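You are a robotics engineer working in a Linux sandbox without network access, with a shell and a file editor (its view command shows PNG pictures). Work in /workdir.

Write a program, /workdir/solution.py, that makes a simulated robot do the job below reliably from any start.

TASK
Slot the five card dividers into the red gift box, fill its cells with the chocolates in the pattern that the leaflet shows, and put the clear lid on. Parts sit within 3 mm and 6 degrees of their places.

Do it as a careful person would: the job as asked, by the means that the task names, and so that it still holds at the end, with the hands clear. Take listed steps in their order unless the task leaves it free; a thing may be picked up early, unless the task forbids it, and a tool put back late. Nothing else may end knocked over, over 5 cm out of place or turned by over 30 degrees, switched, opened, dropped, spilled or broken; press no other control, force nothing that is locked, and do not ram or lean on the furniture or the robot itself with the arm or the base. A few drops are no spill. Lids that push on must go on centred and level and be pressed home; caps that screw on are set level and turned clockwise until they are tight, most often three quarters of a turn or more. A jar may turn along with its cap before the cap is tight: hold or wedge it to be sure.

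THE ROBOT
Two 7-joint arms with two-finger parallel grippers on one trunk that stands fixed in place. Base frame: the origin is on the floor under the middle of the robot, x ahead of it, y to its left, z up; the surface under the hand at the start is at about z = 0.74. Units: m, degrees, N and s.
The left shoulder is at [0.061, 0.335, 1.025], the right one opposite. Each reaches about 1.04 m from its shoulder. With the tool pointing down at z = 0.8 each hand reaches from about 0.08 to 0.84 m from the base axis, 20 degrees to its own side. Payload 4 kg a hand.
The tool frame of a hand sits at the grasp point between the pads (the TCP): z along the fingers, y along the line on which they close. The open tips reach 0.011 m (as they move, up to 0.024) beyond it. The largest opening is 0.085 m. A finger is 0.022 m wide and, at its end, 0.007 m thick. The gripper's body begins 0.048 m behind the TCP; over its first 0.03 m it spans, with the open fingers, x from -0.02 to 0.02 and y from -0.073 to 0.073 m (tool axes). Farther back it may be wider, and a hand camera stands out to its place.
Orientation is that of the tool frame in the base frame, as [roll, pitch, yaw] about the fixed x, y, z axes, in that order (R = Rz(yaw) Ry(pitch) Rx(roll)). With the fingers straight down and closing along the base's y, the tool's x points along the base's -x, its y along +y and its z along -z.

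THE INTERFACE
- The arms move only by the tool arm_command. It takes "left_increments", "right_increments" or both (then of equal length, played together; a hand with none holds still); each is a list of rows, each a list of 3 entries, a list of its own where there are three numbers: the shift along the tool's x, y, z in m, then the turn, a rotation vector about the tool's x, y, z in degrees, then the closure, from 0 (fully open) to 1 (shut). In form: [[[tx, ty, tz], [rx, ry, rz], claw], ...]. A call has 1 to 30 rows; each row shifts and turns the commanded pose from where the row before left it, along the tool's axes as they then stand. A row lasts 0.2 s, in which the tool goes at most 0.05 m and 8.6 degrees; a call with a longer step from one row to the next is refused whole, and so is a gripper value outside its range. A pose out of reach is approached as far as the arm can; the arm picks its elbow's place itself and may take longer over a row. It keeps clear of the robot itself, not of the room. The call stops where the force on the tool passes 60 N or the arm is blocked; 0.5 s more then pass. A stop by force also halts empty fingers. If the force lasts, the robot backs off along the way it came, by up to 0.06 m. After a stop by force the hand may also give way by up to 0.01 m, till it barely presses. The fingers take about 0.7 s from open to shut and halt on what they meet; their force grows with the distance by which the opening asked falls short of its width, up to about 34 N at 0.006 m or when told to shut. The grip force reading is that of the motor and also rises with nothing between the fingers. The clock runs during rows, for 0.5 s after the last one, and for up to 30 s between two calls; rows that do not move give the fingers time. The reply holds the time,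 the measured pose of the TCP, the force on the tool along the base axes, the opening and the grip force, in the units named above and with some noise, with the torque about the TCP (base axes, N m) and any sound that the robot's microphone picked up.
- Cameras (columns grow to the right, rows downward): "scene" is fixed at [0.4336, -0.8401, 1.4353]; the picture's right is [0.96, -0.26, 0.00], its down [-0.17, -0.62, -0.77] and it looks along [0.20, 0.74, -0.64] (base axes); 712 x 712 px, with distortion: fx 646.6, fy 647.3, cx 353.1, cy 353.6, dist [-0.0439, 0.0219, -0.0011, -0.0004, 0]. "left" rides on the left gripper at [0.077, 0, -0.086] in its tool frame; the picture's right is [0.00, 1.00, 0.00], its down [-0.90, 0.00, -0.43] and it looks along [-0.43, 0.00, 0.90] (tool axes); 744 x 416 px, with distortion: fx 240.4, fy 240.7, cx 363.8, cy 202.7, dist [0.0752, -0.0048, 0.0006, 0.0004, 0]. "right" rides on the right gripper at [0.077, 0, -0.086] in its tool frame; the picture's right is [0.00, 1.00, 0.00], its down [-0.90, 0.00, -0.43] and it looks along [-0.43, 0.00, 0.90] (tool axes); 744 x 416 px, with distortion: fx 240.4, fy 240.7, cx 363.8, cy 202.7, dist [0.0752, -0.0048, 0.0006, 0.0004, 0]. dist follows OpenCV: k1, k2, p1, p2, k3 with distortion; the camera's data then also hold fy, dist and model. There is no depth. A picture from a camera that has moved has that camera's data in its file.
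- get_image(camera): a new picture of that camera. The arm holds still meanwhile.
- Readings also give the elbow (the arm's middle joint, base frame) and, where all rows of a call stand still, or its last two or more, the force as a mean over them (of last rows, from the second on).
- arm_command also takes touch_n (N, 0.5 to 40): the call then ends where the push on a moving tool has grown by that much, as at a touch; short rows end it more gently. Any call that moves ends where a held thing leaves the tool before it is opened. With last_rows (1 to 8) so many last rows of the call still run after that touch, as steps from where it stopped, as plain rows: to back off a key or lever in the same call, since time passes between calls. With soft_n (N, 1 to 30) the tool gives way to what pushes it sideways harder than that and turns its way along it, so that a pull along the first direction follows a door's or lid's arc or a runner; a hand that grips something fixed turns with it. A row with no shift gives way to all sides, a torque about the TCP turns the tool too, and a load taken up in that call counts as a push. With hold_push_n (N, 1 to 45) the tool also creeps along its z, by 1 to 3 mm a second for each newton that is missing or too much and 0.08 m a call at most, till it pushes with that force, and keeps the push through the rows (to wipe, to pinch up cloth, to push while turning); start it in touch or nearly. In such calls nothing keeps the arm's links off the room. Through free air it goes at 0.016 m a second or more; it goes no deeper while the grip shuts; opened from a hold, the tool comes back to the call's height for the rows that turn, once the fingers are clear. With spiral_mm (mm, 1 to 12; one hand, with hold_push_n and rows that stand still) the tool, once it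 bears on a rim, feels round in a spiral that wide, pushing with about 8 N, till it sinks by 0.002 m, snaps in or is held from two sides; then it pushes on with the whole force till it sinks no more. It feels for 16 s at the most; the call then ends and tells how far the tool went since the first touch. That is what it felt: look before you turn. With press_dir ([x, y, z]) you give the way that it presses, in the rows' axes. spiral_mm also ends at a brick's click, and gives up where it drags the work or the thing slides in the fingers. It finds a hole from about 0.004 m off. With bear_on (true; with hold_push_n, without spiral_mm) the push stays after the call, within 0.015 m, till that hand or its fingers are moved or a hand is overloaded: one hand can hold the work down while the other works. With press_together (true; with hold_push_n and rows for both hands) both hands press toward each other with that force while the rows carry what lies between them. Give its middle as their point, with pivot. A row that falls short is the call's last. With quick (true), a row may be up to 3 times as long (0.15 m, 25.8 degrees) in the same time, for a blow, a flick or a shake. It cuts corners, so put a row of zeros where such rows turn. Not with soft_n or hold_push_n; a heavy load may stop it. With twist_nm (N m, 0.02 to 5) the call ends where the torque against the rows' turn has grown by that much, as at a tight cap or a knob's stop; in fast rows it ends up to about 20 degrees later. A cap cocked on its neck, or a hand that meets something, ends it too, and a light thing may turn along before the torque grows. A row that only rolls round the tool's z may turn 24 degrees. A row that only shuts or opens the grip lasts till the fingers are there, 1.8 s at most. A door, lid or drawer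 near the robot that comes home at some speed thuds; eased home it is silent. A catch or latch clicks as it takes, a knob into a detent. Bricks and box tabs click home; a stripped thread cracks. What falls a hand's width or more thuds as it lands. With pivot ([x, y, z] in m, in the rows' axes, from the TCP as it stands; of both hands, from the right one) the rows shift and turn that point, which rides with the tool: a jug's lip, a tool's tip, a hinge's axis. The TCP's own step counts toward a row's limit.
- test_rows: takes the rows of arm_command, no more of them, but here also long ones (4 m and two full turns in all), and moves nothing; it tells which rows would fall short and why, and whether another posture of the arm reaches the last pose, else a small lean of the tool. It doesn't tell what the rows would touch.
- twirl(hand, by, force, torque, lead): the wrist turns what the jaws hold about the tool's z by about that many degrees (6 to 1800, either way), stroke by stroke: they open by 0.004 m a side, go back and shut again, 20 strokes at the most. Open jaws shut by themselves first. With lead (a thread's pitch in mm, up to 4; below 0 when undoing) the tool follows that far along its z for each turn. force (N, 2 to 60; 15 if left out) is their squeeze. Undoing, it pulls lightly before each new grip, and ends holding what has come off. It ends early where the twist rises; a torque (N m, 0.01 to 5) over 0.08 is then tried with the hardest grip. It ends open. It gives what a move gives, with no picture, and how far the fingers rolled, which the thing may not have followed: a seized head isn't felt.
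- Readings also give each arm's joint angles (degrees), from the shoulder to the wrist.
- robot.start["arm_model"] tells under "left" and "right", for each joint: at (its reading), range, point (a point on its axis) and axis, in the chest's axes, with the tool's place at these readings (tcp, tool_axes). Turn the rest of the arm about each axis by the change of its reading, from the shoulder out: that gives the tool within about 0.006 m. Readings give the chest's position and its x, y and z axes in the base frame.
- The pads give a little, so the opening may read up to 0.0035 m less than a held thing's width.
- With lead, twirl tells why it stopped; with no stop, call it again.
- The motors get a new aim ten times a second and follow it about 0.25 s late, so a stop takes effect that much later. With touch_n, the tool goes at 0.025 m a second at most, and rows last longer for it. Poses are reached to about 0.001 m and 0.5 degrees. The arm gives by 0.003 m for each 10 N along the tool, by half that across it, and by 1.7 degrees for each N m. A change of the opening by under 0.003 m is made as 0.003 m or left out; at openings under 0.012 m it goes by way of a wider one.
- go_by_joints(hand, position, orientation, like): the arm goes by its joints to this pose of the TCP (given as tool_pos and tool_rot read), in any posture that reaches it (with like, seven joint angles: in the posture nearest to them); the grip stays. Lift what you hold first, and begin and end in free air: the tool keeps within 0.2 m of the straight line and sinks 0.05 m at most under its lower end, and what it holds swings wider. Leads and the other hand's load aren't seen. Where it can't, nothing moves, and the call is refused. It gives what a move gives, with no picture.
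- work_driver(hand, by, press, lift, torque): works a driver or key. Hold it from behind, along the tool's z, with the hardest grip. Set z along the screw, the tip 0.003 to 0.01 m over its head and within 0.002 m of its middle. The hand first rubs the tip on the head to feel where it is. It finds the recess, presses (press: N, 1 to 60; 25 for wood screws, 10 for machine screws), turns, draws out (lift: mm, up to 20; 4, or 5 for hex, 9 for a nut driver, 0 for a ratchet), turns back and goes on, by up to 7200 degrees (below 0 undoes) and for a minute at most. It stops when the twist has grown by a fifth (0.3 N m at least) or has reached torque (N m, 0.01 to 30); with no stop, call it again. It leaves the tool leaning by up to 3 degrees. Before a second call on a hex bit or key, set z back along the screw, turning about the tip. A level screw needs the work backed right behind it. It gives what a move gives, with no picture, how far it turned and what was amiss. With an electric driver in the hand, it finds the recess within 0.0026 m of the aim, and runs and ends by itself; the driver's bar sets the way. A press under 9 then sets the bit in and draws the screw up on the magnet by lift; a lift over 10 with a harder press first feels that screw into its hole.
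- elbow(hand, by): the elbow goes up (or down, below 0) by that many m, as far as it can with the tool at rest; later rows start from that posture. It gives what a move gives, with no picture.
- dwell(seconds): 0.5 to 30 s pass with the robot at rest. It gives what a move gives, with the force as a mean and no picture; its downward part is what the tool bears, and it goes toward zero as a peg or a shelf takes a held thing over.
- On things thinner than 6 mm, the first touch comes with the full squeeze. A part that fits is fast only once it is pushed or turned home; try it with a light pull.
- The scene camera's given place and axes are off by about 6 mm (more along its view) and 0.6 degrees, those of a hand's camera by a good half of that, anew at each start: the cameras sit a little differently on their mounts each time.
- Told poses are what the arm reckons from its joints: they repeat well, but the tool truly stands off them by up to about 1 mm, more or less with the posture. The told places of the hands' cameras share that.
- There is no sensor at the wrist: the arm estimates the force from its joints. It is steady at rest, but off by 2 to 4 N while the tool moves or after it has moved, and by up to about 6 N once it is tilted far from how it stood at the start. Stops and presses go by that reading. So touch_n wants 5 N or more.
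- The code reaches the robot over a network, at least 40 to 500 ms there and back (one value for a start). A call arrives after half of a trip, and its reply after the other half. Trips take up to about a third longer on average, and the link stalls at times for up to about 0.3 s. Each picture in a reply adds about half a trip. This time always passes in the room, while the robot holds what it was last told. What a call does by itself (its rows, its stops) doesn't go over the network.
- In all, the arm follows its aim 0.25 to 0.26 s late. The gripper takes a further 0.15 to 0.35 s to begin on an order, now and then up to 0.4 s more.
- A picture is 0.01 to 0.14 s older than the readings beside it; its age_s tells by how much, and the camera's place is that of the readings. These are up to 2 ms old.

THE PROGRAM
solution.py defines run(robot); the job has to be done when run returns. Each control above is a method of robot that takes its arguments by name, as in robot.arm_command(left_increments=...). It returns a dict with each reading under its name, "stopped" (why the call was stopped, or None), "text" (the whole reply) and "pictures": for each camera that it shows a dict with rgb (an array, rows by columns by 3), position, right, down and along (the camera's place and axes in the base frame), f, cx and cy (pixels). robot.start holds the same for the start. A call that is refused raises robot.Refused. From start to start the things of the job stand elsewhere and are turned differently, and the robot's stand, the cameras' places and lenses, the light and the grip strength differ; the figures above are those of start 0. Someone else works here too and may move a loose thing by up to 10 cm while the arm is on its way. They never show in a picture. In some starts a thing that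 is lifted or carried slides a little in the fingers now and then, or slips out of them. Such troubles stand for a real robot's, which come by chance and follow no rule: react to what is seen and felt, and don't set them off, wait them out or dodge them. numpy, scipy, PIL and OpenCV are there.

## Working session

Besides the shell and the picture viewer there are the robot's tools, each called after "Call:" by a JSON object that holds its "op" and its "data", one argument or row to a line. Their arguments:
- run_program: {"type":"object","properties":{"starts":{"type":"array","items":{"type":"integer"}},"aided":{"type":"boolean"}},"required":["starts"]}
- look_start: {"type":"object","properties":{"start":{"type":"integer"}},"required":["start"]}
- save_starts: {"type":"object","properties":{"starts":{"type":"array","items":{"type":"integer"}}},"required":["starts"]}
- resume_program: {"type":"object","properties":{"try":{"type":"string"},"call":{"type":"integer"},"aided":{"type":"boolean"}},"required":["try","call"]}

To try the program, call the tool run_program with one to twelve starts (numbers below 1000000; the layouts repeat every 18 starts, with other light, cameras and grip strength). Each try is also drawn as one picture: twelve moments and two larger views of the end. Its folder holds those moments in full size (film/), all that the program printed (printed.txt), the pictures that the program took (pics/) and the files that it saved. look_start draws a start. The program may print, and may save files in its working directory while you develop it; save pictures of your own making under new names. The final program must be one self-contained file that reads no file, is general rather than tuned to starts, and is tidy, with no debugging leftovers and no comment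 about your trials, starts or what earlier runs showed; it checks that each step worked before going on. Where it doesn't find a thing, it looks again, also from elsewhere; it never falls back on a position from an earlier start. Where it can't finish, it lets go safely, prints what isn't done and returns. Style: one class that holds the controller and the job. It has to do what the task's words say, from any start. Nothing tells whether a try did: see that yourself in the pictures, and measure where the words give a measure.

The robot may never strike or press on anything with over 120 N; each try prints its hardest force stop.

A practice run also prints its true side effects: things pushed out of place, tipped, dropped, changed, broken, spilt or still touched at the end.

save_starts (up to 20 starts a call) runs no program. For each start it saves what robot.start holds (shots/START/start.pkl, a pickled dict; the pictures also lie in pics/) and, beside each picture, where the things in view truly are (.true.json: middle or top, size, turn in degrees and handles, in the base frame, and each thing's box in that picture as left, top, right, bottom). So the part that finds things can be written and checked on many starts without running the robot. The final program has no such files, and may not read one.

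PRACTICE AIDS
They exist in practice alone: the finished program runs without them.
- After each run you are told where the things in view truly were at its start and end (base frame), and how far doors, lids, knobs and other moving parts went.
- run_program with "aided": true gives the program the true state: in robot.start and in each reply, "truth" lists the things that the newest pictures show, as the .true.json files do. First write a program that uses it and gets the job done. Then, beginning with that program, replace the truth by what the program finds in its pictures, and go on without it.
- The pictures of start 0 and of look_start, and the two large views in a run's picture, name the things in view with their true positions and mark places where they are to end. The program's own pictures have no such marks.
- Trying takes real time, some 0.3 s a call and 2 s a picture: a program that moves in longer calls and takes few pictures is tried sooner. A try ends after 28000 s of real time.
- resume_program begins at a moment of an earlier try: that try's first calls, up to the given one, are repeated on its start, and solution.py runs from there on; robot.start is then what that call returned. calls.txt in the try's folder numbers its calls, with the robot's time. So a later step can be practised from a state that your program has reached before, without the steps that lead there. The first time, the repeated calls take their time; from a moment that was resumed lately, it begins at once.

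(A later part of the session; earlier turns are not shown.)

```bash
cd /workdir; ls; ls src dev | head -120; wc -l src/*.py; cat dev/build.py
```

```text
dev
pics
runs
shots
solution.py
src
src_bak1
src_bak2
src_bak3
src_bak4
start0
v
dev:
base.py
build.py
c1.py
cal1.py
collect2.py
data.py
debug_tail.py
dump.py
e1.py
e2.py
e3.py
e4.py
e5.py
lib.py
lid0.py
mk_cset.py
mont.py
prof.py
rack0.py
rep.py
rep2.py
t1.py
t10.py
t11.py
t12.py
t13.py
t14.py
t15.py
t16.py
t17.py
t18.py
t19.py
t2.py
t20.py
t21.py
t22.py
t23.py
t24.py
t25.py
t26.py
t27.py
t28.py
t29.py
t3.py
t30.py
t4.py
t40.py
t41.py
t5.py
t50.py
t51.py
t52.py
t53.py
t54.py
t55.py
t56.py
t57.py
t58.py
t6.py
t7.py
t8.py
t9.py
truth.py
vis0.py
x1.txt
x2.py
x3.txt
x_cards.py
x_cards0.py

src:
a_head.py
b_view.py
c_box.py
d_choc.py
e_bars.py
f_leaflet.py
g_plan.py
h_job.py
   71 src/a_head.py
  141 src/b_view.py
  110 src/c_box.py
  175 src/d_choc.py
  128 src/e_bars.py
   65 src/f_leaflet.py
   95 src/g_plan.py
  805 src/h_job.py
 1590 total
import glob,sys,re
src='\n\n\n'.join(open(f).read().strip('\n') for f in sorted(glob.glob('/workdir/src/*.py')))+'\n'
if 'final' in sys.argv:
    src=''.join(l for l in src.splitlines(True) if not l.lstrip().startswith('note(') and '#DEV' not in l)
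else:
    src+=open('/workdir/dev/debug_tail.py').read()
    r=''
    if 'resume' in sys.argv:
        import pickle,numpy as np
        run,n,code=sys.argv[sys.argv.index('resume')+1:][:3]; L=[e for e in pickle.load(open('/workdir/runs/'+run+'/log.pkl','rb')) if e['n']<=int(n)]
        P=[e for e in L if e['kind']=='pic']; M={e['cam']:e['mount'].tolist() for e in P if e['mount'] is not None}
        r='job.mount={k:np.array(v) for k,v in %r.items()}\njob.box=np.array(%r)\njob.hand=%r\n'%(M,P[-1]['box'].tolist(),P[-1]['cam'])
        r+='job.reading=job.robot.arm_command(**{job.hand+"_increments":[[[0,0,0],[0,0,0],0.0]]})\n' if 'hold' not in sys.argv else ''
        r+=code.replace(';;','\n')
    if 'code' in sys.argv: r=open(sys.argv[sys.argv.index('code')+1]).read()
    src+='\nRESUME=%r\n'%r
open('/workdir/solution.py','w').write(src); compile(src,'s','exec'); print(len(src.splitlines()),'lines')
```

```bash
cd /workdir; cat src/a_head.py src/b_view.py src/c_box.py
```

```text
"""Fills a gift box: five card dividers, twelve chocolates as on the leaflet, and the lid."""
from contextlib import suppress
from itertools import product
from types import SimpleNamespace

import cv2
import numpy as np
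from scipy.ndimage import gaussian_filter1d
from scipy.optimize import differential_evolution, least_squares
from scipy.spatial.transform import Rotation

# The robot. Lengths are in metres and angles in degrees throughout.
SHOULDER = {'left': np.array([0.061, 0.335, 1.025]), 'right': np.array([0.061, -0.335, 1.025])}
SIDE = {'left': 1, 'right': -1}
OTHER = {'left': 'right', 'right': 'left'}
UPPER_ARM, FOREARM, HAND = 0.421, 0.314, 0.3095
FULL_OPENING = 0.0853
FINGER_WIDTH = 0.022

# The things. Heights count from the table.
TABLE = 0.74
SLAB, CLUTTER = 0.012, 0.038    # the marble slab, and the tallest thing that lies about
TABLE_RGB = np.array([127.0, 100.0, 83.0])
PURPLE = np.array([0.77, -2.0, 1.23])    # a blend of r, g, b that is zero on wood and on grey
BOX_INSIDE = np.array([0.080, 0.060])
BOX_OUTSIDE = np.array([0.0827, 0.0627])
BOX_FLANGE = np.array([0.0905, 0.0705])
BOX_FLOOR, BOX_RIM = 0.004, 0.022
CELLS = np.array([(x, y, BOX_FLOOR) for y in (0.04, 0, -0.04) for x in (-0.06, -0.02, 0.02, 0.06)])
UP = np.array([0.0, 0.0, 1.0])


# ---------------------------------------------------------------- geometry

def unit(v):
    return v / np.linalg.norm(v, axis=-1, keepdims=True)


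def heading(yaw):
    """The level unit vector at this yaw."""
    return np.array([np.cos(np.radians(yaw)), np.sin(np.radians(yaw)), 0.0])


def yaw_of(v):
    return np.degrees(np.arctan2(v[1], v[0]))


def wrap(angle, period=360):
    return (angle + period / 2) % period - period / 2


def turned(yaw):
    """The axes of a thing that stands upright at this yaw."""
    return np.column_stack([heading(yaw), heading(yaw + 90), UP])


def tool_axes(yaw, tilt=0.0):
    """Fingers down, the camera behind them looking toward yaw; tilt swings the tips that way."""
    c, s = np.cos(np.radians(tilt)), np.sin(np.radians(tilt))
    return turned(yaw) @ np.array([[-c, 0, s], [0, 1, 0], [-s, 0, -c]])


def tip_reach(opening):
    """How far the fingertips stand beyond the tool point."""
    return np.interp(opening, [0.017, 0.029, 0.038, 0.051, 0.068, 0.085],
                     [0.0242, 0.0237, 0.0227, 0.0205, 0.0167, 0.0106])


def corner_drop(tilt):
    """How far a leaning fingertip's corner hangs under its middle."""
    return FINGER_WIDTH / 2 * abs(np.sin(np.radians(tilt)))
# ---------------------------------------------------------------- pictures

def make_view(picture, tool_pos, tool_rot, opening, mount):
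    """A picture, levelled on the table's colour, with its camera and the pixels the hand hides."""
    rgb = picture['rgb'].astype(np.float32)
    coarse = rgb[::3, ::3].reshape(-1, 3)
    r, g, b = coarse.T
    wood = (r > 1.12 * g) & (r < 1.6 * g) & (g > 1.03 * b) & (g < 1.6 * b) & (g > 35)
    if wood.sum() > 500:
        rgb *= (TABLE_RGB / np.median(coarse[wood], axis=0)).astype(np.float32)
    axes = np.column_stack([picture['right'], picture['down'], picture['along']])
    view = SimpleNamespace(
        rgb=rgb, told=(np.array(picture['position']), Rotation.from_matrix(axes).as_matrix()),
        focal=np.array([picture['f'], picture.get('fy', picture['f'])]),
        centre=np.array([picture['cx'], picture['cy']]),
        dist=np.array(picture.get('dist', np.zeros(5)), float))
    set_mount(view, mount)

    view.clear = np.ones(rgb.shape[:2], np.float32)
    tip, gap = tip_reach(opening), opening / 2
    parts = [[(0.016, -0.022, 0.022, -0.053), (0.034, -0.036, 0.036, -0.069)]]
    for side in (-1, 1):
        pad = (0.011, side * gap, side * (gap + 0.008), tip)
        heel = (0.012, side * gap, side * (gap + 0.016), tip - 0.038)
        joint = (0.016, side * (gap + 0.002), side * (gap + 0.028), tip - 0.046)
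        root = (0.020, side * 0.011, side * (gap / 4 + 0.055), -0.068)
        parts += [[pad, heel], [joint, root]]
    for part in parts:
        corners = [(sign * x, y, z) for x, *ys, z in part for y in ys for sign in (-1, 1)]
        hide(view, np.array(corners) @ tool_rot.T + tool_pos)
    return view


def hide(view, corners):
    """Marks the pixels that a body with these corners covers as not to be used."""
    cv2.fillConvexPoly(view.clear, cv2.convexHull(np.int32(np.round(project(view, corners)))), 0)


def set_mount(view, mount):
    """Corrects the told camera pose by a shift and a rotation vector in the camera's axes."""
    position, axes = view.told
    view.eye = position + axes @ mount[:3]
    view.axes = axes @ Rotation.from_rotvec(mount[3:]).as_matrix()


def project(view, points):
    q = (points - view.eye) @ view.axes
    depth = np.maximum(q[..., 2], 1e-3)
    x, y = q[..., 0] / depth, q[..., 1] / depth
    r2 = np.minimum(x * x + y * y, 4.0)
    k1, k2, p1, p2, k3 = view.dist
    bend = 1 + r2 * (k1 + r2 * (k2 + r2 * k3))
    bent = np.stack([x * bend + 2 * p1 * x * y + p2 * (r2 + 2 * x * x),
                     y * bend + 2 * p2 * x * y + p1 * (r2 + 2 * y * y)], axis=-1)
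    return np.clip(bent * view.focal + view.centre, -2e4, 2e4)


def on_level(view, pixels, z):
    """Where the rays through these pixels meet the level plane at z."""
    (fx, fy), (cx, cy) = view.focal, view.centre
    matrix = np.array([[fx, 0, cx], [0, fy, cy], [0, 0, 1]])
    flat = cv2.undistortPoints(np.reshape(pixels, (-1, 1, 2)).astype(float), matrix, view.dist)[:, 0]
    rays = np.column_stack([flat, np.ones(len(flat))]) @ view.axes.T
    return view.eye + rays * ((z - view.eye[2]) / np.minimum(rays[:, 2:], -1e-3))


def sample(image, pixels):
    grid = pixels.reshape(len(pixels), -1, 2).astype(np.float32)
    values = cv2.remap(image, grid[..., 0], grid[..., 1], cv2.INTER_LINEAR)
    return values.reshape(pixels.shape[:-1] + image.shape[2:])


def colours_at(view, points):
    """The colours seen at these points, and how freely each is seen (0 to 1)."""
    pixels = project(view, points)
    return sample(view.rgb, pixels), sample(view.clear, pixels)


def ramp(x, none, full):
    return np.clip((x - none) / (full - none), 0, 1)


def likeness(rgb, kind):
    """How much each colour is that of this kind of thing, from 0 to 1."""
    r, g, b = np.moveaxis(rgb + 3, -1, 0)
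    warm, blue = np.log(r / g), np.log(b / g)
    purple = warm + 1.26 * blue    # zero on wood and on grey, below zero on yellow
    if kind == 'red':
        return ramp(purple, 0.16, 0.36) * ramp(r, 25, 40)
    if kind == 'pink':
        return ramp(purple, 0.22, 0.5) * ramp(r, 55, 85)
    if kind == 'berry':
        return ramp(warm, 0.8, 1.15)
    if kind == 'gold':
        return ramp(purple, -0.3, -0.8) * ramp(r, 30, 50)
    if kind == 'card':
        return ramp(rgb @ [0.47, -2.0, 1.69], -15, -55)    # zero on wood and on the box's cream floor
    if kind == 'white':
        return ramp(purple, -0.04, -0.13) * ramp(warm, 0.2, 0.13) * ramp(g, 80, 130) * ramp(purple, -0.55, -0.35)
    if kind == 'dark':
        return ramp(g, 78, 50) * ramp(purple, 0.45, 0.3) * ramp(purple, -0.6, -0.3)
    if kind == 'pale':
        return ramp(warm, 0.2, 0.1) * ramp(g, 110, 150) * ramp(purple, -0.45, -0.3)
    if kind == 'marble':
        return ramp(abs(purple), 0.12, 0.06) * ramp(warm, 0.12, 0.06) * ramp(g, 60, 80)
    return ramp(abs(purple), 0.16, 0.09) * ramp(warm, 0.05, 0.12) * ramp(g, 38, 55) * ramp(g, 190, 160)


PLAN_STEP = 0.002
PLAN = np.dstack(np.meshgrid(np.arange(0.2, 1.05, PLAN_STEP), np.arange(-0.62, 0.62, PLAN_STEP)))


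def plan_of(views, kind, z):
    """The table from above: the likeness to a kind at height z, and where it was seen at all."""
    points = np.dstack([PLAN, np.full(PLAN.shape[:2], z)])
    total, weight = 0, 0
    for view in views:
        rgb, clear = colours_at(view, points)
        steep = clear * ramp(unit(view.eye - points)[..., 2], 0.42, 1.0) ** 2
        total, weight = total + steep * likeness(rgb, kind), weight + steep
    return np.float32(total / np.maximum(weight, 1e-6)), np.float32(weight > 1e-4)


def best_match(plan, stencil):
    """The place, yaw and score at which stencil(along, across) answers most on the plan."""
    span = np.arange(-55, 56) * PLAN_STEP
    grid = np.dstack(np.meshgrid(span, span))
    found = []
    for yaw in range(0, 180, 4):
        along, across = np.moveaxis(abs(grid @ turned(yaw)[:2, :2]), -1, 0)
        answer = cv2.filter2D(plan, -1, np.float32(stencil(along, across)), borderType=cv2.BORDER_CONSTANT)
        _, score, _, (col, row) = cv2.minMaxLoc(answer)
        found.append((score, *PLAN[row, col], yaw))
    score, *pose = max(found)
    return np.array(pose), score


def share(mask):
    return mask / mask.sum()


# ---------------------------------------------------------------- the box

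def in_box(box, points):
    """Points given in the frame of a thing at the pose (x, y, z, yaw), in the base frame."""
    return np.asarray(points) @ turned(box[3]).T + box[:3]


def beyond(pose, half_size, points):
    """How far points lie outside a level rectangle at this pose."""
    return np.max(abs((points[..., :2] - pose[:2]) @ turned(pose[3])[:2, :2]) - half_size, axis=-1)


def rough_box(views):
    def stencil(along, across):
        out = np.maximum(along - BOX_INSIDE[0], across - BOX_INSIDE[1])
        return (share(abs(out - 0.005) < 0.005) - share(abs(out + 0.016) < 0.004) / 2
                - share(abs(out - 0.024) < 0.004) / 2)
    (x, y, yaw), score = best_match(plan_of(views, 'red', TABLE + 0.008)[0], stencil)
    return np.array([x, y, TABLE, yaw]) if score > 0.33 else None


def box_outline(view, box, with_rim):
    """Points on the box's outline, and on the inside of its rim, with the way into the red."""
    eye = (view.eye - box[:3]) @ turned(box[3])
    points, ways = [], []
    for axis, sign in product((0, 1), (-1, 1)):
        out = np.eye(3)[axis] * sign
        far, wall = eye @ out, BOX_OUTSIDE[axis]
        shadow = wall + (wall - far) * (BOX_RIM - BOX_FLOOR) / (eye[2] - BOX_RIM)
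        if shadow > BOX_FLANGE[axis]:
            borders = [(BOX_OUTSIDE, BOX_RIM, -1)]
        else:
            borders = [(BOX_FLANGE, BOX_FLOOR, -1)]
        for size, height, way in borders + [(BOX_INSIDE, BOX_RIM, 1)] * with_rim:
            for along in np.linspace(-0.9, 0.9, 28) * size[1 - axis]:
                points.append(out * size[axis] + np.eye(3)[1 - axis] * along + UP * height)
                ways.append(out * way)
    return np.array(points), np.array(ways)


def box_edges(view, box, reach):
    """Finds those borders within reach pixels: their points, pixels and normals."""
    points, ways = box_outline(view, box, with_rim=reach <= 3)
    seen = project(view, in_box(box, points))
    tangent = unit(project(view, in_box(box, points + 1e-3 * np.cross(ways, UP))) - seen + 1e-9)
    normal = tangent[:, ::-1] * [1, -1]
    normal *= np.sign(np.sum(normal * (project(view, in_box(box, points + 1e-3 * ways)) - seen), 1))[:, None]
    steps = np.arange(-reach - 2.5, reach + 2.6, 0.5)
    pixels = (seen[:, None, None] + normal[:, None, None] * steps[:, None, None]
              + tangent[:, None, None] * np.arange(-2, 3)[:, None])
    rgb, clear = sample(view.rgb, pixels).mean(2), sample(view.clear, pixels).min(2)

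    purple = rgb @ PURPLE
    rise = purple[:, 4:] - purple[:, :-4]
    outermost = ramp(purple[:, :-4], 45, 15) if reach > 3 else 1
    at = np.argmax((rise * outermost)[:, 3:-3], axis=1) + 3
    rows, near = np.arange(len(points)), np.arange(-3, 4)
    peak = rise[rows[:, None], at[:, None] + near]
    peak = np.maximum(peak - 0.5 * peak[:, 3:4], 0) + 1e-9
    offset = steps[at + 2] + peak @ (near * 0.5) / peak.sum(1) + 0.45    # blur widens the narrow rim
    good = ((rise[rows, at] > 8) & (purple[rows, at + 5] > 10)
            & (clear[rows, at - 3] > 0.9) & (clear[rows, at + 5] > 0.9))
    in_sight = (sample(view.clear, seen[:, None]) > 0.9).sum()
    return points[good], (seen + normal * offset[:, None])[good], normal[good], in_sight


def fit_outlines(views, x, scale, poses, prior, reaches):
    """Fits x so that the boxes poses(x), one a view, lie on their edges. None if they will not."""
    def misses(x):
        return np.concatenate([np.sum((project(view, in_box(box, points)) - pixels) * normals, 1)
                               for view, box, (points, pixels, normals, _) in zip(views, poses(x), edges)])

    def cost(x):
        miss = misses(x) / (reach / 5)
        return np.concatenate([0.4 * miss / (1 + miss ** 2) ** 0.27, prior(x)])

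    for reach in reaches:
        edges = [box_edges(view, box, reach) for view, box in zip(views, poses(x))]
        if min(len(e[0]) for e in edges) < 20:
            return None
        x = least_squares(cost, x, x_scale=scale, max_nfev=15).x
    agreed = abs(misses(x)) < 1.0
    on_ends = np.concatenate([abs(e[0][:, 0]) > BOX_INSIDE[0] - 1e-6 for e in edges])
    enough = agreed.sum() > 0.4 * sum(e[3] for e in edges)
    level = abs(x[2] - TABLE) < 0.0022
    return x if enough and level and min(agreed[on_ends].sum(), agreed[~on_ends].sum()) >= 8 else None


def fit_box(view, box, reaches=(12, 6, 3, 2)):
    """The box's pose as this picture shows it, or None if it is not near the given one."""
    return fit_outlines([view], np.array([*box[:2], TABLE, box[3]]), [1e-3, 1e-3, 1e-3, 0.5],
                        lambda x: [x], lambda x: (x[2:3] - TABLE) / 0.001, reaches)


def fit_mount(views, box):
    """The box's pose and the camera's mount, from pictures at different turns of the hand."""
    scale = np.array([1e-3, 1e-3, 1e-4, 0.5] + [4e-3] * 3 + [6e-3] * 3 + [6e-4] * 3 * len(views))
    start = np.concatenate([box, np.zeros(len(scale) - 4)])
    start[2] = TABLE
    weight = np.where(np.isin(np.arange(len(scale)), (0, 1, 3)), 0, 1 / scale)

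    def poses(x):
        for view in views:
            set_mount(view, x[4:10])
        return [x[:4] + [*play, 0] for play in x[10:].reshape(-1, 3)]

    x = fit_outlines(views, start, scale, poses, lambda x: (x - start) * weight, (20, 12, 6, 3, 2))
    return (None, None) if x is None else (x[:4], x[4:10])
```

```bash
cd /workdir; cat src/d_choc.py src/e_bars.py
```

```text
# ---------------------------------------------------------------- chocolates

def dome(radius, shoulder, top, squareness=2.0):
    """A profile of (radius, height) pairs in mm: an upright side, rounded off from the shoulder on."""
    t = np.linspace(0, np.pi / 2, 7)
    rounded = np.clip([np.cos(t), np.sin(t)], 0, 1) ** (2 / squareness)
    return [(radius, 0), *zip(radius * rounded[0], shoulder + (top - shoulder) * rounded[1])]


def lathe(profile):
    """The points of a turned profile, about the middle of a chocolate."""
    return np.array([heading(a) * r + UP * h for r, h in profile for a in range(0, 360, 15)]) / 1e3 - UP * MIDDLE


MIDDLE, RADIUS = 0.0115, 0.0137
PROFILE = {'dark': dome(13.7, 12, 23.5), 'gold': dome(13.1, 13, 23, 2.6),
           'pink': [(13.6, 0), (13.6, 18.5), (12, 20.3)], 'white': [(13, 8.5)] + dome(13.3, 11, 24.2)[1:]}
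BODY = {kind: lathe(profile) for kind, profile in PROFILE.items()}
BERRY = lathe([(4.2, 20.3), (3, 22)])
CUP = lathe([(11, 0), (13.4, 8.5)])
TRUST = {'dark': (0.4, 8, 4), 'pink': (1, 4, 3), 'white': (1, 4, 0), 'gold': (1, 4, 0)}
LEAST_SCORE = {'dark': 0.35, 'pink': 0.75, 'white': 0.2, 'gold': 0.65}
LEAST_GAIN = {'dark': 0.075, 'pink': 0.06, 'white': 0.09, 'gold': 0.035}    # by which a lean must beat upright
PATCH_STEP = 0.0005
LEANS = np.array([heading(a) * np.sin(t) + UP * np.cos(t) for t in np.radians(np.arange(0, 181, 15))
                  for a in np.linspace(0, 360, max(1, int(24 * np.sin(t))), endpoint=False)])


def girth(kind, height):
    """A chocolate's radius at this height over its foot."""
    radii, heights = np.transpose(PROFILE[kind]) / 1e3
    return np.interp(height, heights, radii)


def rough_chocolates(views):
    """Everything in these pictures that may be a chocolate, the likeliest first."""
    span = np.arange(-13, 14) * PLAN_STEP
    away = np.hypot(*np.meshgrid(span, span))
    found = []
    for view, kind in product(views, BODY):
        plan, seen = plan_of([view], kind, TABLE + 0.017)
        core, ring = (cv2.filter2D(np.dstack([plan, seen]), -1, np.float32(share(mask)))
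                      for mask in (away < 0.011, abs(away - 0.023) < 0.003))
        score = (core[..., 0] - 2 * ring[..., 0]) * (ring[..., 1] > 0.75) * (core[..., 1] > 0.95)
        peaks = (score > 0.35) & (score == cv2.dilate(score, np.ones((13, 13))))
        for row, col in np.argwhere(peaks):
            weights = plan[max(row - 9, 0):row + 10, max(col - 9, 0):col + 10]
            places = PLAN[max(row - 9, 0):row + 10, max(col - 9, 0):col + 10]
            middle = np.append(np.tensordot(weights, places, 2) / weights.sum(), TABLE + 0.017)
            found.append(SimpleNamespace(kind=kind, middle=middle, score=score[row, col] * unit(view.eye - middle)[2]))
    kept = []
    for spot in sorted(found, key=lambda spot: -spot.score):
        if all(np.linalg.norm(spot.middle - other.middle) > 0.022 for other in kept):
            kept.append(spot)
    return kept


def disc(size):
    return cv2.getStructuringElement(cv2.MORPH_ELLIPSE, (size, size))


def filled(mask):
    """The convex hull of the mask's biggest piece."""
    pieces = cv2.findContours(np.uint8(mask), cv2.RETR_EXTERNAL, cv2.CHAIN_APPROX_SIMPLE)[0]
    hull = np.zeros(mask.shape, np.float32)
    return cv2.fillConvexPoly(hull, cv2.convexHull(max(pieces, key=cv2.contourArea)), 1) if pieces else hull


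def chocolate_patch(view, kind, middle, reach):
    """A square-on close-up round a point: evidence for a chocolate's body, outline and topping."""
    sight = unit(middle - view.eye)
    across = unit(np.cross(view.axes[:, 1], sight))
    axes = np.column_stack([across, np.cross(sight, across), sight])
    half = 40 + round(reach / PATCH_STEP)
    grid = np.dstack(np.meshgrid(*[np.arange(-half, half + 1) * PATCH_STEP] * 2))
    rgb, clear = colours_at(view, middle + grid @ axes[:, :2].T)
    topping = (likeness(rgb, 'berry') - 0.15) * (kind == 'pink')
    if kind == 'dark':
        lines = cv2.morphologyEx(rgb, cv2.MORPH_TOPHAT, disc(7)) @ [1, 0, -1]
        topping = ramp(lines, 6, max(16, 0.6 * lines.max()))
        rgb = cv2.morphologyEx(rgb, cv2.MORPH_OPEN, disc(9))
    body = likeness(rgb, kind)
    if kind == 'white':
        body = np.maximum(body, filled(body > 0.5) * ramp(rgb[..., 1], 120, 140))
    else:
        body = np.maximum(body, cv2.erode(filled(body > 0.5), disc(7)) * (kind != 'pink'))

    smooth = cv2.GaussianBlur(np.log(rgb + 25), (0, 0), 1.0)
    outward = unit(grid + 1e-9)
    slope = np.gradient(smooth, axis=1) * outward[..., :1] + np.gradient(smooth, axis=0) * outward[..., 1:]
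    outline = np.maximum(slope.sum(-1), 0) if kind == 'dark' else np.linalg.norm(slope, axis=-1)
    outline /= np.maximum(cv2.dilate(outline, np.ones((7, 7))), 0.08)
    evidence = np.dstack([2 * body - 1, outline - 0.4, topping]) * clear[..., None] * TRUST[kind]
    return np.float32(evidence), axes, np.linalg.norm(middle - view.eye)


def chocolate_stencil(kind, axis, axes, distance):
    """What that evidence should be for a chocolate whose top points along axis."""
    side = unit(np.cross(axis, [1.0, 0.013, 0.007]))
    turn = np.column_stack([side, np.cross(axis, side), axis]).T @ axes
    facing = -turn[2, 2]

    def drawn(part):
        q = part @ turn
        hull = cv2.convexHull(np.int32((q[:, :2] / (1 + q[:, 2:] / distance) / PATCH_STEP * 0.985 + 40) * 16))
        return cv2.fillConvexPoly(np.zeros((81, 81), np.float32), hull, 1, shift=4)

    body = drawn(BODY[kind])
    if kind == 'white' and facing < 0:
        body *= 1 - drawn(CUP)
    outline = np.hypot(*np.gradient(body))
    if kind == 'dark':
        x, y = np.meshgrid(*[np.arange(-40, 41) * PATCH_STEP / RADIUS] * 2)
        normal = np.dstack([x, y, -np.sqrt(np.maximum(1 - x * x - y * y, 0))])
        topping = body * (normal @ turn[2] - 0.6)
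    else:
        topping = drawn(BERRY) * (facing > 0.05)
    return np.float32(np.dstack([body, outline, topping]) / (np.pi * (RADIUS / PATCH_STEP) ** 2))


def match_chocolate(views, kind, middle, leans, shifts):
    """The best score and middle for each lean, among the shifts of the given middle."""
    reach = np.linalg.norm(shifts, axis=1).max() + PATCH_STEP
    scores = np.zeros((len(leans), len(shifts)))
    for view in views:
        evidence, axes, distance = chocolate_patch(view, kind, middle, reach)
        pixels = (shifts @ axes[:, :2] / PATCH_STEP + (len(evidence) - 81) / 2)[:, None]
        for row, axis in zip(scores, leans):
            answer = cv2.matchTemplate(evidence, chocolate_stencil(kind, axis, axes, distance), cv2.TM_CCORR)
            row += sample(answer, pixels)[:, 0] / len(views)
    return scores.max(1), middle + shifts[scores.argmax(1)]


def lattice(reach, step, axes=np.eye(3)):
    span = np.arange(-round(reach / step), round(reach / step) + 1) * step
    return np.array(list(product(span, repeat=len(axes)))) @ axes


def fit_chocolate(views, kind, middle):
    """The middle, axis and score of a chocolate that several pictures show near this point."""
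    for reach, step in ((0.014, 0.001), (0.004, 0.0005)):
        middle = match_chocolate(views, kind, middle, [UP], lattice(reach, step))[1][0]
    scores, middles = match_chocolate(views, kind, middle, LEANS, lattice(0.005, 0.0005))
    best = np.argmax(scores)
    leans = np.vstack([UP, unit(LEANS[best] + lattice(0.15, 0.15))])
    middle = middles[best]
    scores, middles = match_chocolate(views, kind, middle, leans, lattice(0.003, 0.00025))
    best = np.argmax(scores) if scores.max() > scores[0] + LEAST_GAIN[kind] else 0
    return SimpleNamespace(kind=kind, middle=middles[best], axis=leans[best], score=scores[best])


def find_truffle(view, middle):
    """A white truffle on the cream floor, by its dark rim: its middle and how distinct the rim is."""
    shifts = lattice(0.008, 0.0005, np.eye(3)[:2])
    rings = np.array([[heading(a) * r for a in range(0, 360, 10)] for r in (0.0115, 0.0133, 0.0141)])
    light = np.log(colours_at(view, middle + shifts[:, None, None] + rings)[0].sum(-1) + 10)
    fall = np.clip(light[:, 0] - light[:, 1:].min(1), -0.1, 0.35)
    weights = np.exp(60 * fall.mean(1))
    return middle + weights @ shifts / weights.sum(), np.percentile(fall[weights.argmax()], 30)


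def cell_content(view, cell):
    """The chocolate that a picture from above shows in a cell, or None."""
    middle, found = cell + UP * MIDDLE, []
    for kind in ('dark', 'pink', 'gold'):
        (score,), (place,) = match_chocolate([view], kind, middle, [UP], lattice(0.009, 0.00025, np.eye(3)[:2]))
        found.append((score - LEAST_SCORE[kind] * 0.8, kind, place, score))
    margin, kind, place, score = max(found, key=lambda f: f[0])
    if margin < 0:
        place, rim = find_truffle(view, middle)
        note('rim', rim)
        return SimpleNamespace(kind='white', middle=place, upright=True) if rim > 0.12 else None
    leaning = match_chocolate([view], kind, place, LEANS[LEANS[:, 2] < 0.8], lattice(0.003, 0.0005, np.eye(3)[:2]))[0]
    note('content', kind, score, leaning.max() - score)
    return SimpleNamespace(kind=kind, middle=place, upright=leaning.max() < score + 2 * LEAST_GAIN[kind])
# ---------------------------------------------------------------- dividers and the lid's ribbon

# A bar's top and seat are the heights of its top where it lies ready and where it belongs. The
# fingertips go to bite below its top, opened to the first of its jaws. The hand takes it down to
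# stop above its seat: a divider falls the last bit, as a held one would wedge the others askew.
CARD = dict(colour='card', faintest=0.2, hue=(0, 1, -1), width=0.002, depth=0.016,
            top=0.024, seat=0.020, bite=0.007, stop=0.007, jaws=(0.014, 0.002), stand_off=0.06)
LONG = SimpleNamespace(name='long divider', length=0.158, notches=(-0.04, 0, 0.04), notches_up=True, **CARD)
SHORT = SimpleNamespace(name='short divider', length=0.118, notches=(-0.02, 0.02), notches_up=False, **CARD)
RIBBON = SimpleNamespace(name='lid', length=0.131, colour='pink', faintest=0.4, hue=(1, -1, 0), width=0.0105, depth=0,
                         top=0.031, seat=0.035, bite=-0.002, stop=-0.003, jaws=(0.055, 0.032), stand_off=0.08)
SLOTS = [(LONG, (0, y, 0)) for y in (0.02, -0.02)] + [(SHORT, (x, 0, 90)) for x in (0, 0.04, -0.04)]
LID_SIZE = np.array([0.0655, 0.0855])


def rough_bars(views, bar):
    """The poses of the long, narrow patches of this bar's colour and length, the likeliest first."""
    found = []
    for view in views:
        plan = plan_of([view], bar.colour, TABLE + bar.top - bar.depth / 3)[0]
        patches = cv2.morphologyEx(np.uint8(plan > bar.faintest), cv2.MORPH_CLOSE, np.ones((4, 4)))
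        _, labels, stats, _ = cv2.connectedComponentsWithStats(patches)
        for label in 1 + np.flatnonzero(stats[1:, cv2.CC_STAT_AREA] > 50):
            places = PLAN[labels == label]
            axes = np.linalg.svd(places - places.mean(0), full_matrices=False)[2]
            spread = places @ axes.T
            length, width = np.ptp(spread, axis=0)
            if abs(length - bar.length) < 0.018 and width < 0.02 + 3 * bar.width:
                middle = [(spread[:, 0].min() + spread[:, 0].max()) / 2, spread[:, 1].mean()] @ axes
                pose = np.array([*middle, TABLE + bar.top, yaw_of(axes[0])])
                found.append((unit(pose[:3] - view.eye)[2] + 10 * abs(length - bar.length), *pose))
    return [np.array(pose) for _, *pose in sorted(found)]


def trace_bar(view, bar, pose, reach):
    """The pose and excess length of the bar whose top is level with this pose and within reach of it."""
    step = 0.0004
    along = np.arange(-bar.length / 2 - 0.03, bar.length / 2 + 0.03, step)
    for reach in (reach, 0.002, 0.002):
        across = lattice(reach + bar.width / 2 + 0.001, step, np.eye(1))[:, 0]
        grid = np.dstack([*np.meshgrid(along, across), np.zeros((len(across), len(along)))])
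        rgb, clear = colours_at(view, in_box(pose, grid))
        strip = rgb @ PURPLE * (1 if bar is RIBBON else -1)
        strip = cv2.blur(strip - np.maximum(strip[:2].mean(0), strip[-2:].mean(0)), (3, 1))
        peak, in_sight = strip.max(0), clear.min(0) > 0.9
        used = (peak > max(12, np.percentile([0, *peak[in_sight]], 80) / 2.5)) & in_sight
        if used.sum() * step < 0.2 * bar.length:
            return None
        weights = np.maximum(strip - peak / 2, 0)[:, used]
        middles = across @ weights / weights.sum(0)
        offset, slope = least_squares(lambda x: x[0] + x[1] * along[used] - middles, [np.median(middles), 0],
                                      loss='cauchy', f_scale=0.0005).x
        pose = np.append(in_box(pose, [0, offset, 0]), pose[3] + np.degrees(slope))

    core = abs(across) < bar.width / 2
    lit = strip[core].mean(0) > np.median(peak[used]) / 3
    lit = np.flatnonzero(cv2.morphologyEx(np.uint8(lit), cv2.MORPH_OPEN, np.ones(15)))
    if len(lit) == 0:
        return None
    rise = np.gradient(gaussian_filter1d(np.log(rgb[core].mean(0) + 20) @ bar.hue, 1.0))
    ends, free = np.zeros(2), np.zeros(2, bool)
    for side, (end, out) in enumerate(((lit[0], -1), (lit[-1], 1))):
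        near = np.clip(end + out * np.arange(-16, 6), 0, len(along) - 1)
        fall = np.maximum(-out * rise[near], 0) + 1e-9
        fall = np.maximum(fall - 0.6 * fall.max(), 0) * (abs(near - near[fall.argmax()]) < 5)
        ends[side], free[side] = np.average(along[near], weights=fall), clear[len(across) // 2, near[-1]] > 0.9
    eye = (view.eye - pose[:3]) @ turned(pose[3])
    if not free.any():
        return None
    ends += 0.6 * np.clip(ends - eye[0], [0, -1], [1, 0]) * bar.depth / eye[2]    # an end that shows its face
    weights = free / np.hypot(ends - eye[0], eye[2]) ** 3
    middle = np.average(ends + [bar.length / 2, -bar.length / 2], weights=weights)
    return SimpleNamespace(pose=np.append(in_box(pose, [middle, 0, 0]), pose[3]), whole=free.all(),
                           excess=np.ptp(ends) - bar.length)


def rough_strays(views, bar, near):
    """Yields the poses of the patches near a place that may be this divider, however it lies."""
    def stencil(along, across):
        beside, in_line = along < bar.length / 2 - 0.004, across < 0.006
        return (share(beside & in_line) - share(beside & (abs(across - 0.014) < 0.003)) / 2
                - share(in_line & (abs(along - bar.length / 2 - 0.012) < 0.004)) / 2)

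    plan = plan_of(views, 'card', TABLE + 0.015)[0]
    plan *= ramp(np.linalg.norm(PLAN - near[:2], axis=-1), 0.5, 0.07)
    for _ in range(3):
        (x, y, yaw), score = best_match(plan, stencil)
        note('rough', np.array([x * 1e3, y * 1e3, yaw]), score)
        if score < 0.1:
            return
        pose = np.array([x, y, TABLE + 0.015, yaw])
        yield pose
        plan[beyond(pose, [bar.length / 2, 0.008], PLAN) < 0] = 0


def fit_stray(views, bar, pose):
    """A divider near this pose, from several pictures: its middle, its line and the way to its top edge."""
    images = [(2 * likeness(view.rgb, 'card') - 1) * view.clear for view in views]
    stations, strands = np.linspace(-0.495, 0.495, 32) * bar.length, np.linspace(-0.85, 0.85, 7)

    def placed(x):
        return in_box(pose, x[:3].T), Rotation.from_euler('xyz', x[3:].T + [0, 0, pose[3]], degrees=True).as_matrix()

    def cover(x):
        """For each trial pose: the card less the background inside its outlines, and their whole area."""
        middles, axes = placed(x)
        lines, score, area = middles[:, None] + stations[:, None] * axes[:, None, :, 0], 0, 0
        for view, image in zip(views, images):
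            aside = np.cross(axes[..., 0], middles - view.eye)
            half = abs(np.einsum('ni,nij->nj', unit(aside), axes)) @ [[0], [bar.width / 2], [bar.depth / 2]]
            points = lines[:, :, None] + strands[:, None] * (half * unit(aside))[:, None, None]
            areas = half * np.linalg.norm(aside, axis=1)[:, None] / np.linalg.norm(lines - view.eye, axis=2) ** 3
            score, area = score + np.sum(areas * sample(image, project(view, points)).mean(2), 1), area + areas.sum(1)
        return score, area

    bounds = [(-0.03, 0.03), (-0.02, 0.02), (-0.016, 0.03), (-110, 110), (-20, 20), (-12, 12)]
    best = differential_evolution(lambda x: -cover(x)[0], bounds, strategy='rand1bin', maxiter=200, popsize=20,
                                  tol=1e-3, mutation=0.6, recombination=0.9, seed=0, polish=False,
                                  vectorized=True, updating='deferred').x
    middle, axes = placed(best)
    along, edge = axes[:, 0], axes[:, 2] * np.sign(axes[2, 2])
    stretches = middle + np.add.outer(bar.notches, np.arange(-14, 15) * 0.0004)[..., None] * along
    dips = [np.median([np.ptp(colours_at(view, stretches + 0.005 * side)[0] @ PURPLE, axis=1) for view in views])
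            for side in (edge, -edge)]
    top = edge if (dips[0] > dips[1] + 10) == bar.notches_up else -edge
    middle -= UP * (0.0025 + 0.002 * edge[2])    # blur makes it look nearer than it is
    note('stray', bar.name, middle * 1e3, along, top, np.divide(*cover(best[:, None]))[0], np.array(dips))
    return SimpleNamespace(middle=middle, along=along, top=top) if np.divide(*cover(best[:, None])) > 0.25 else None
```

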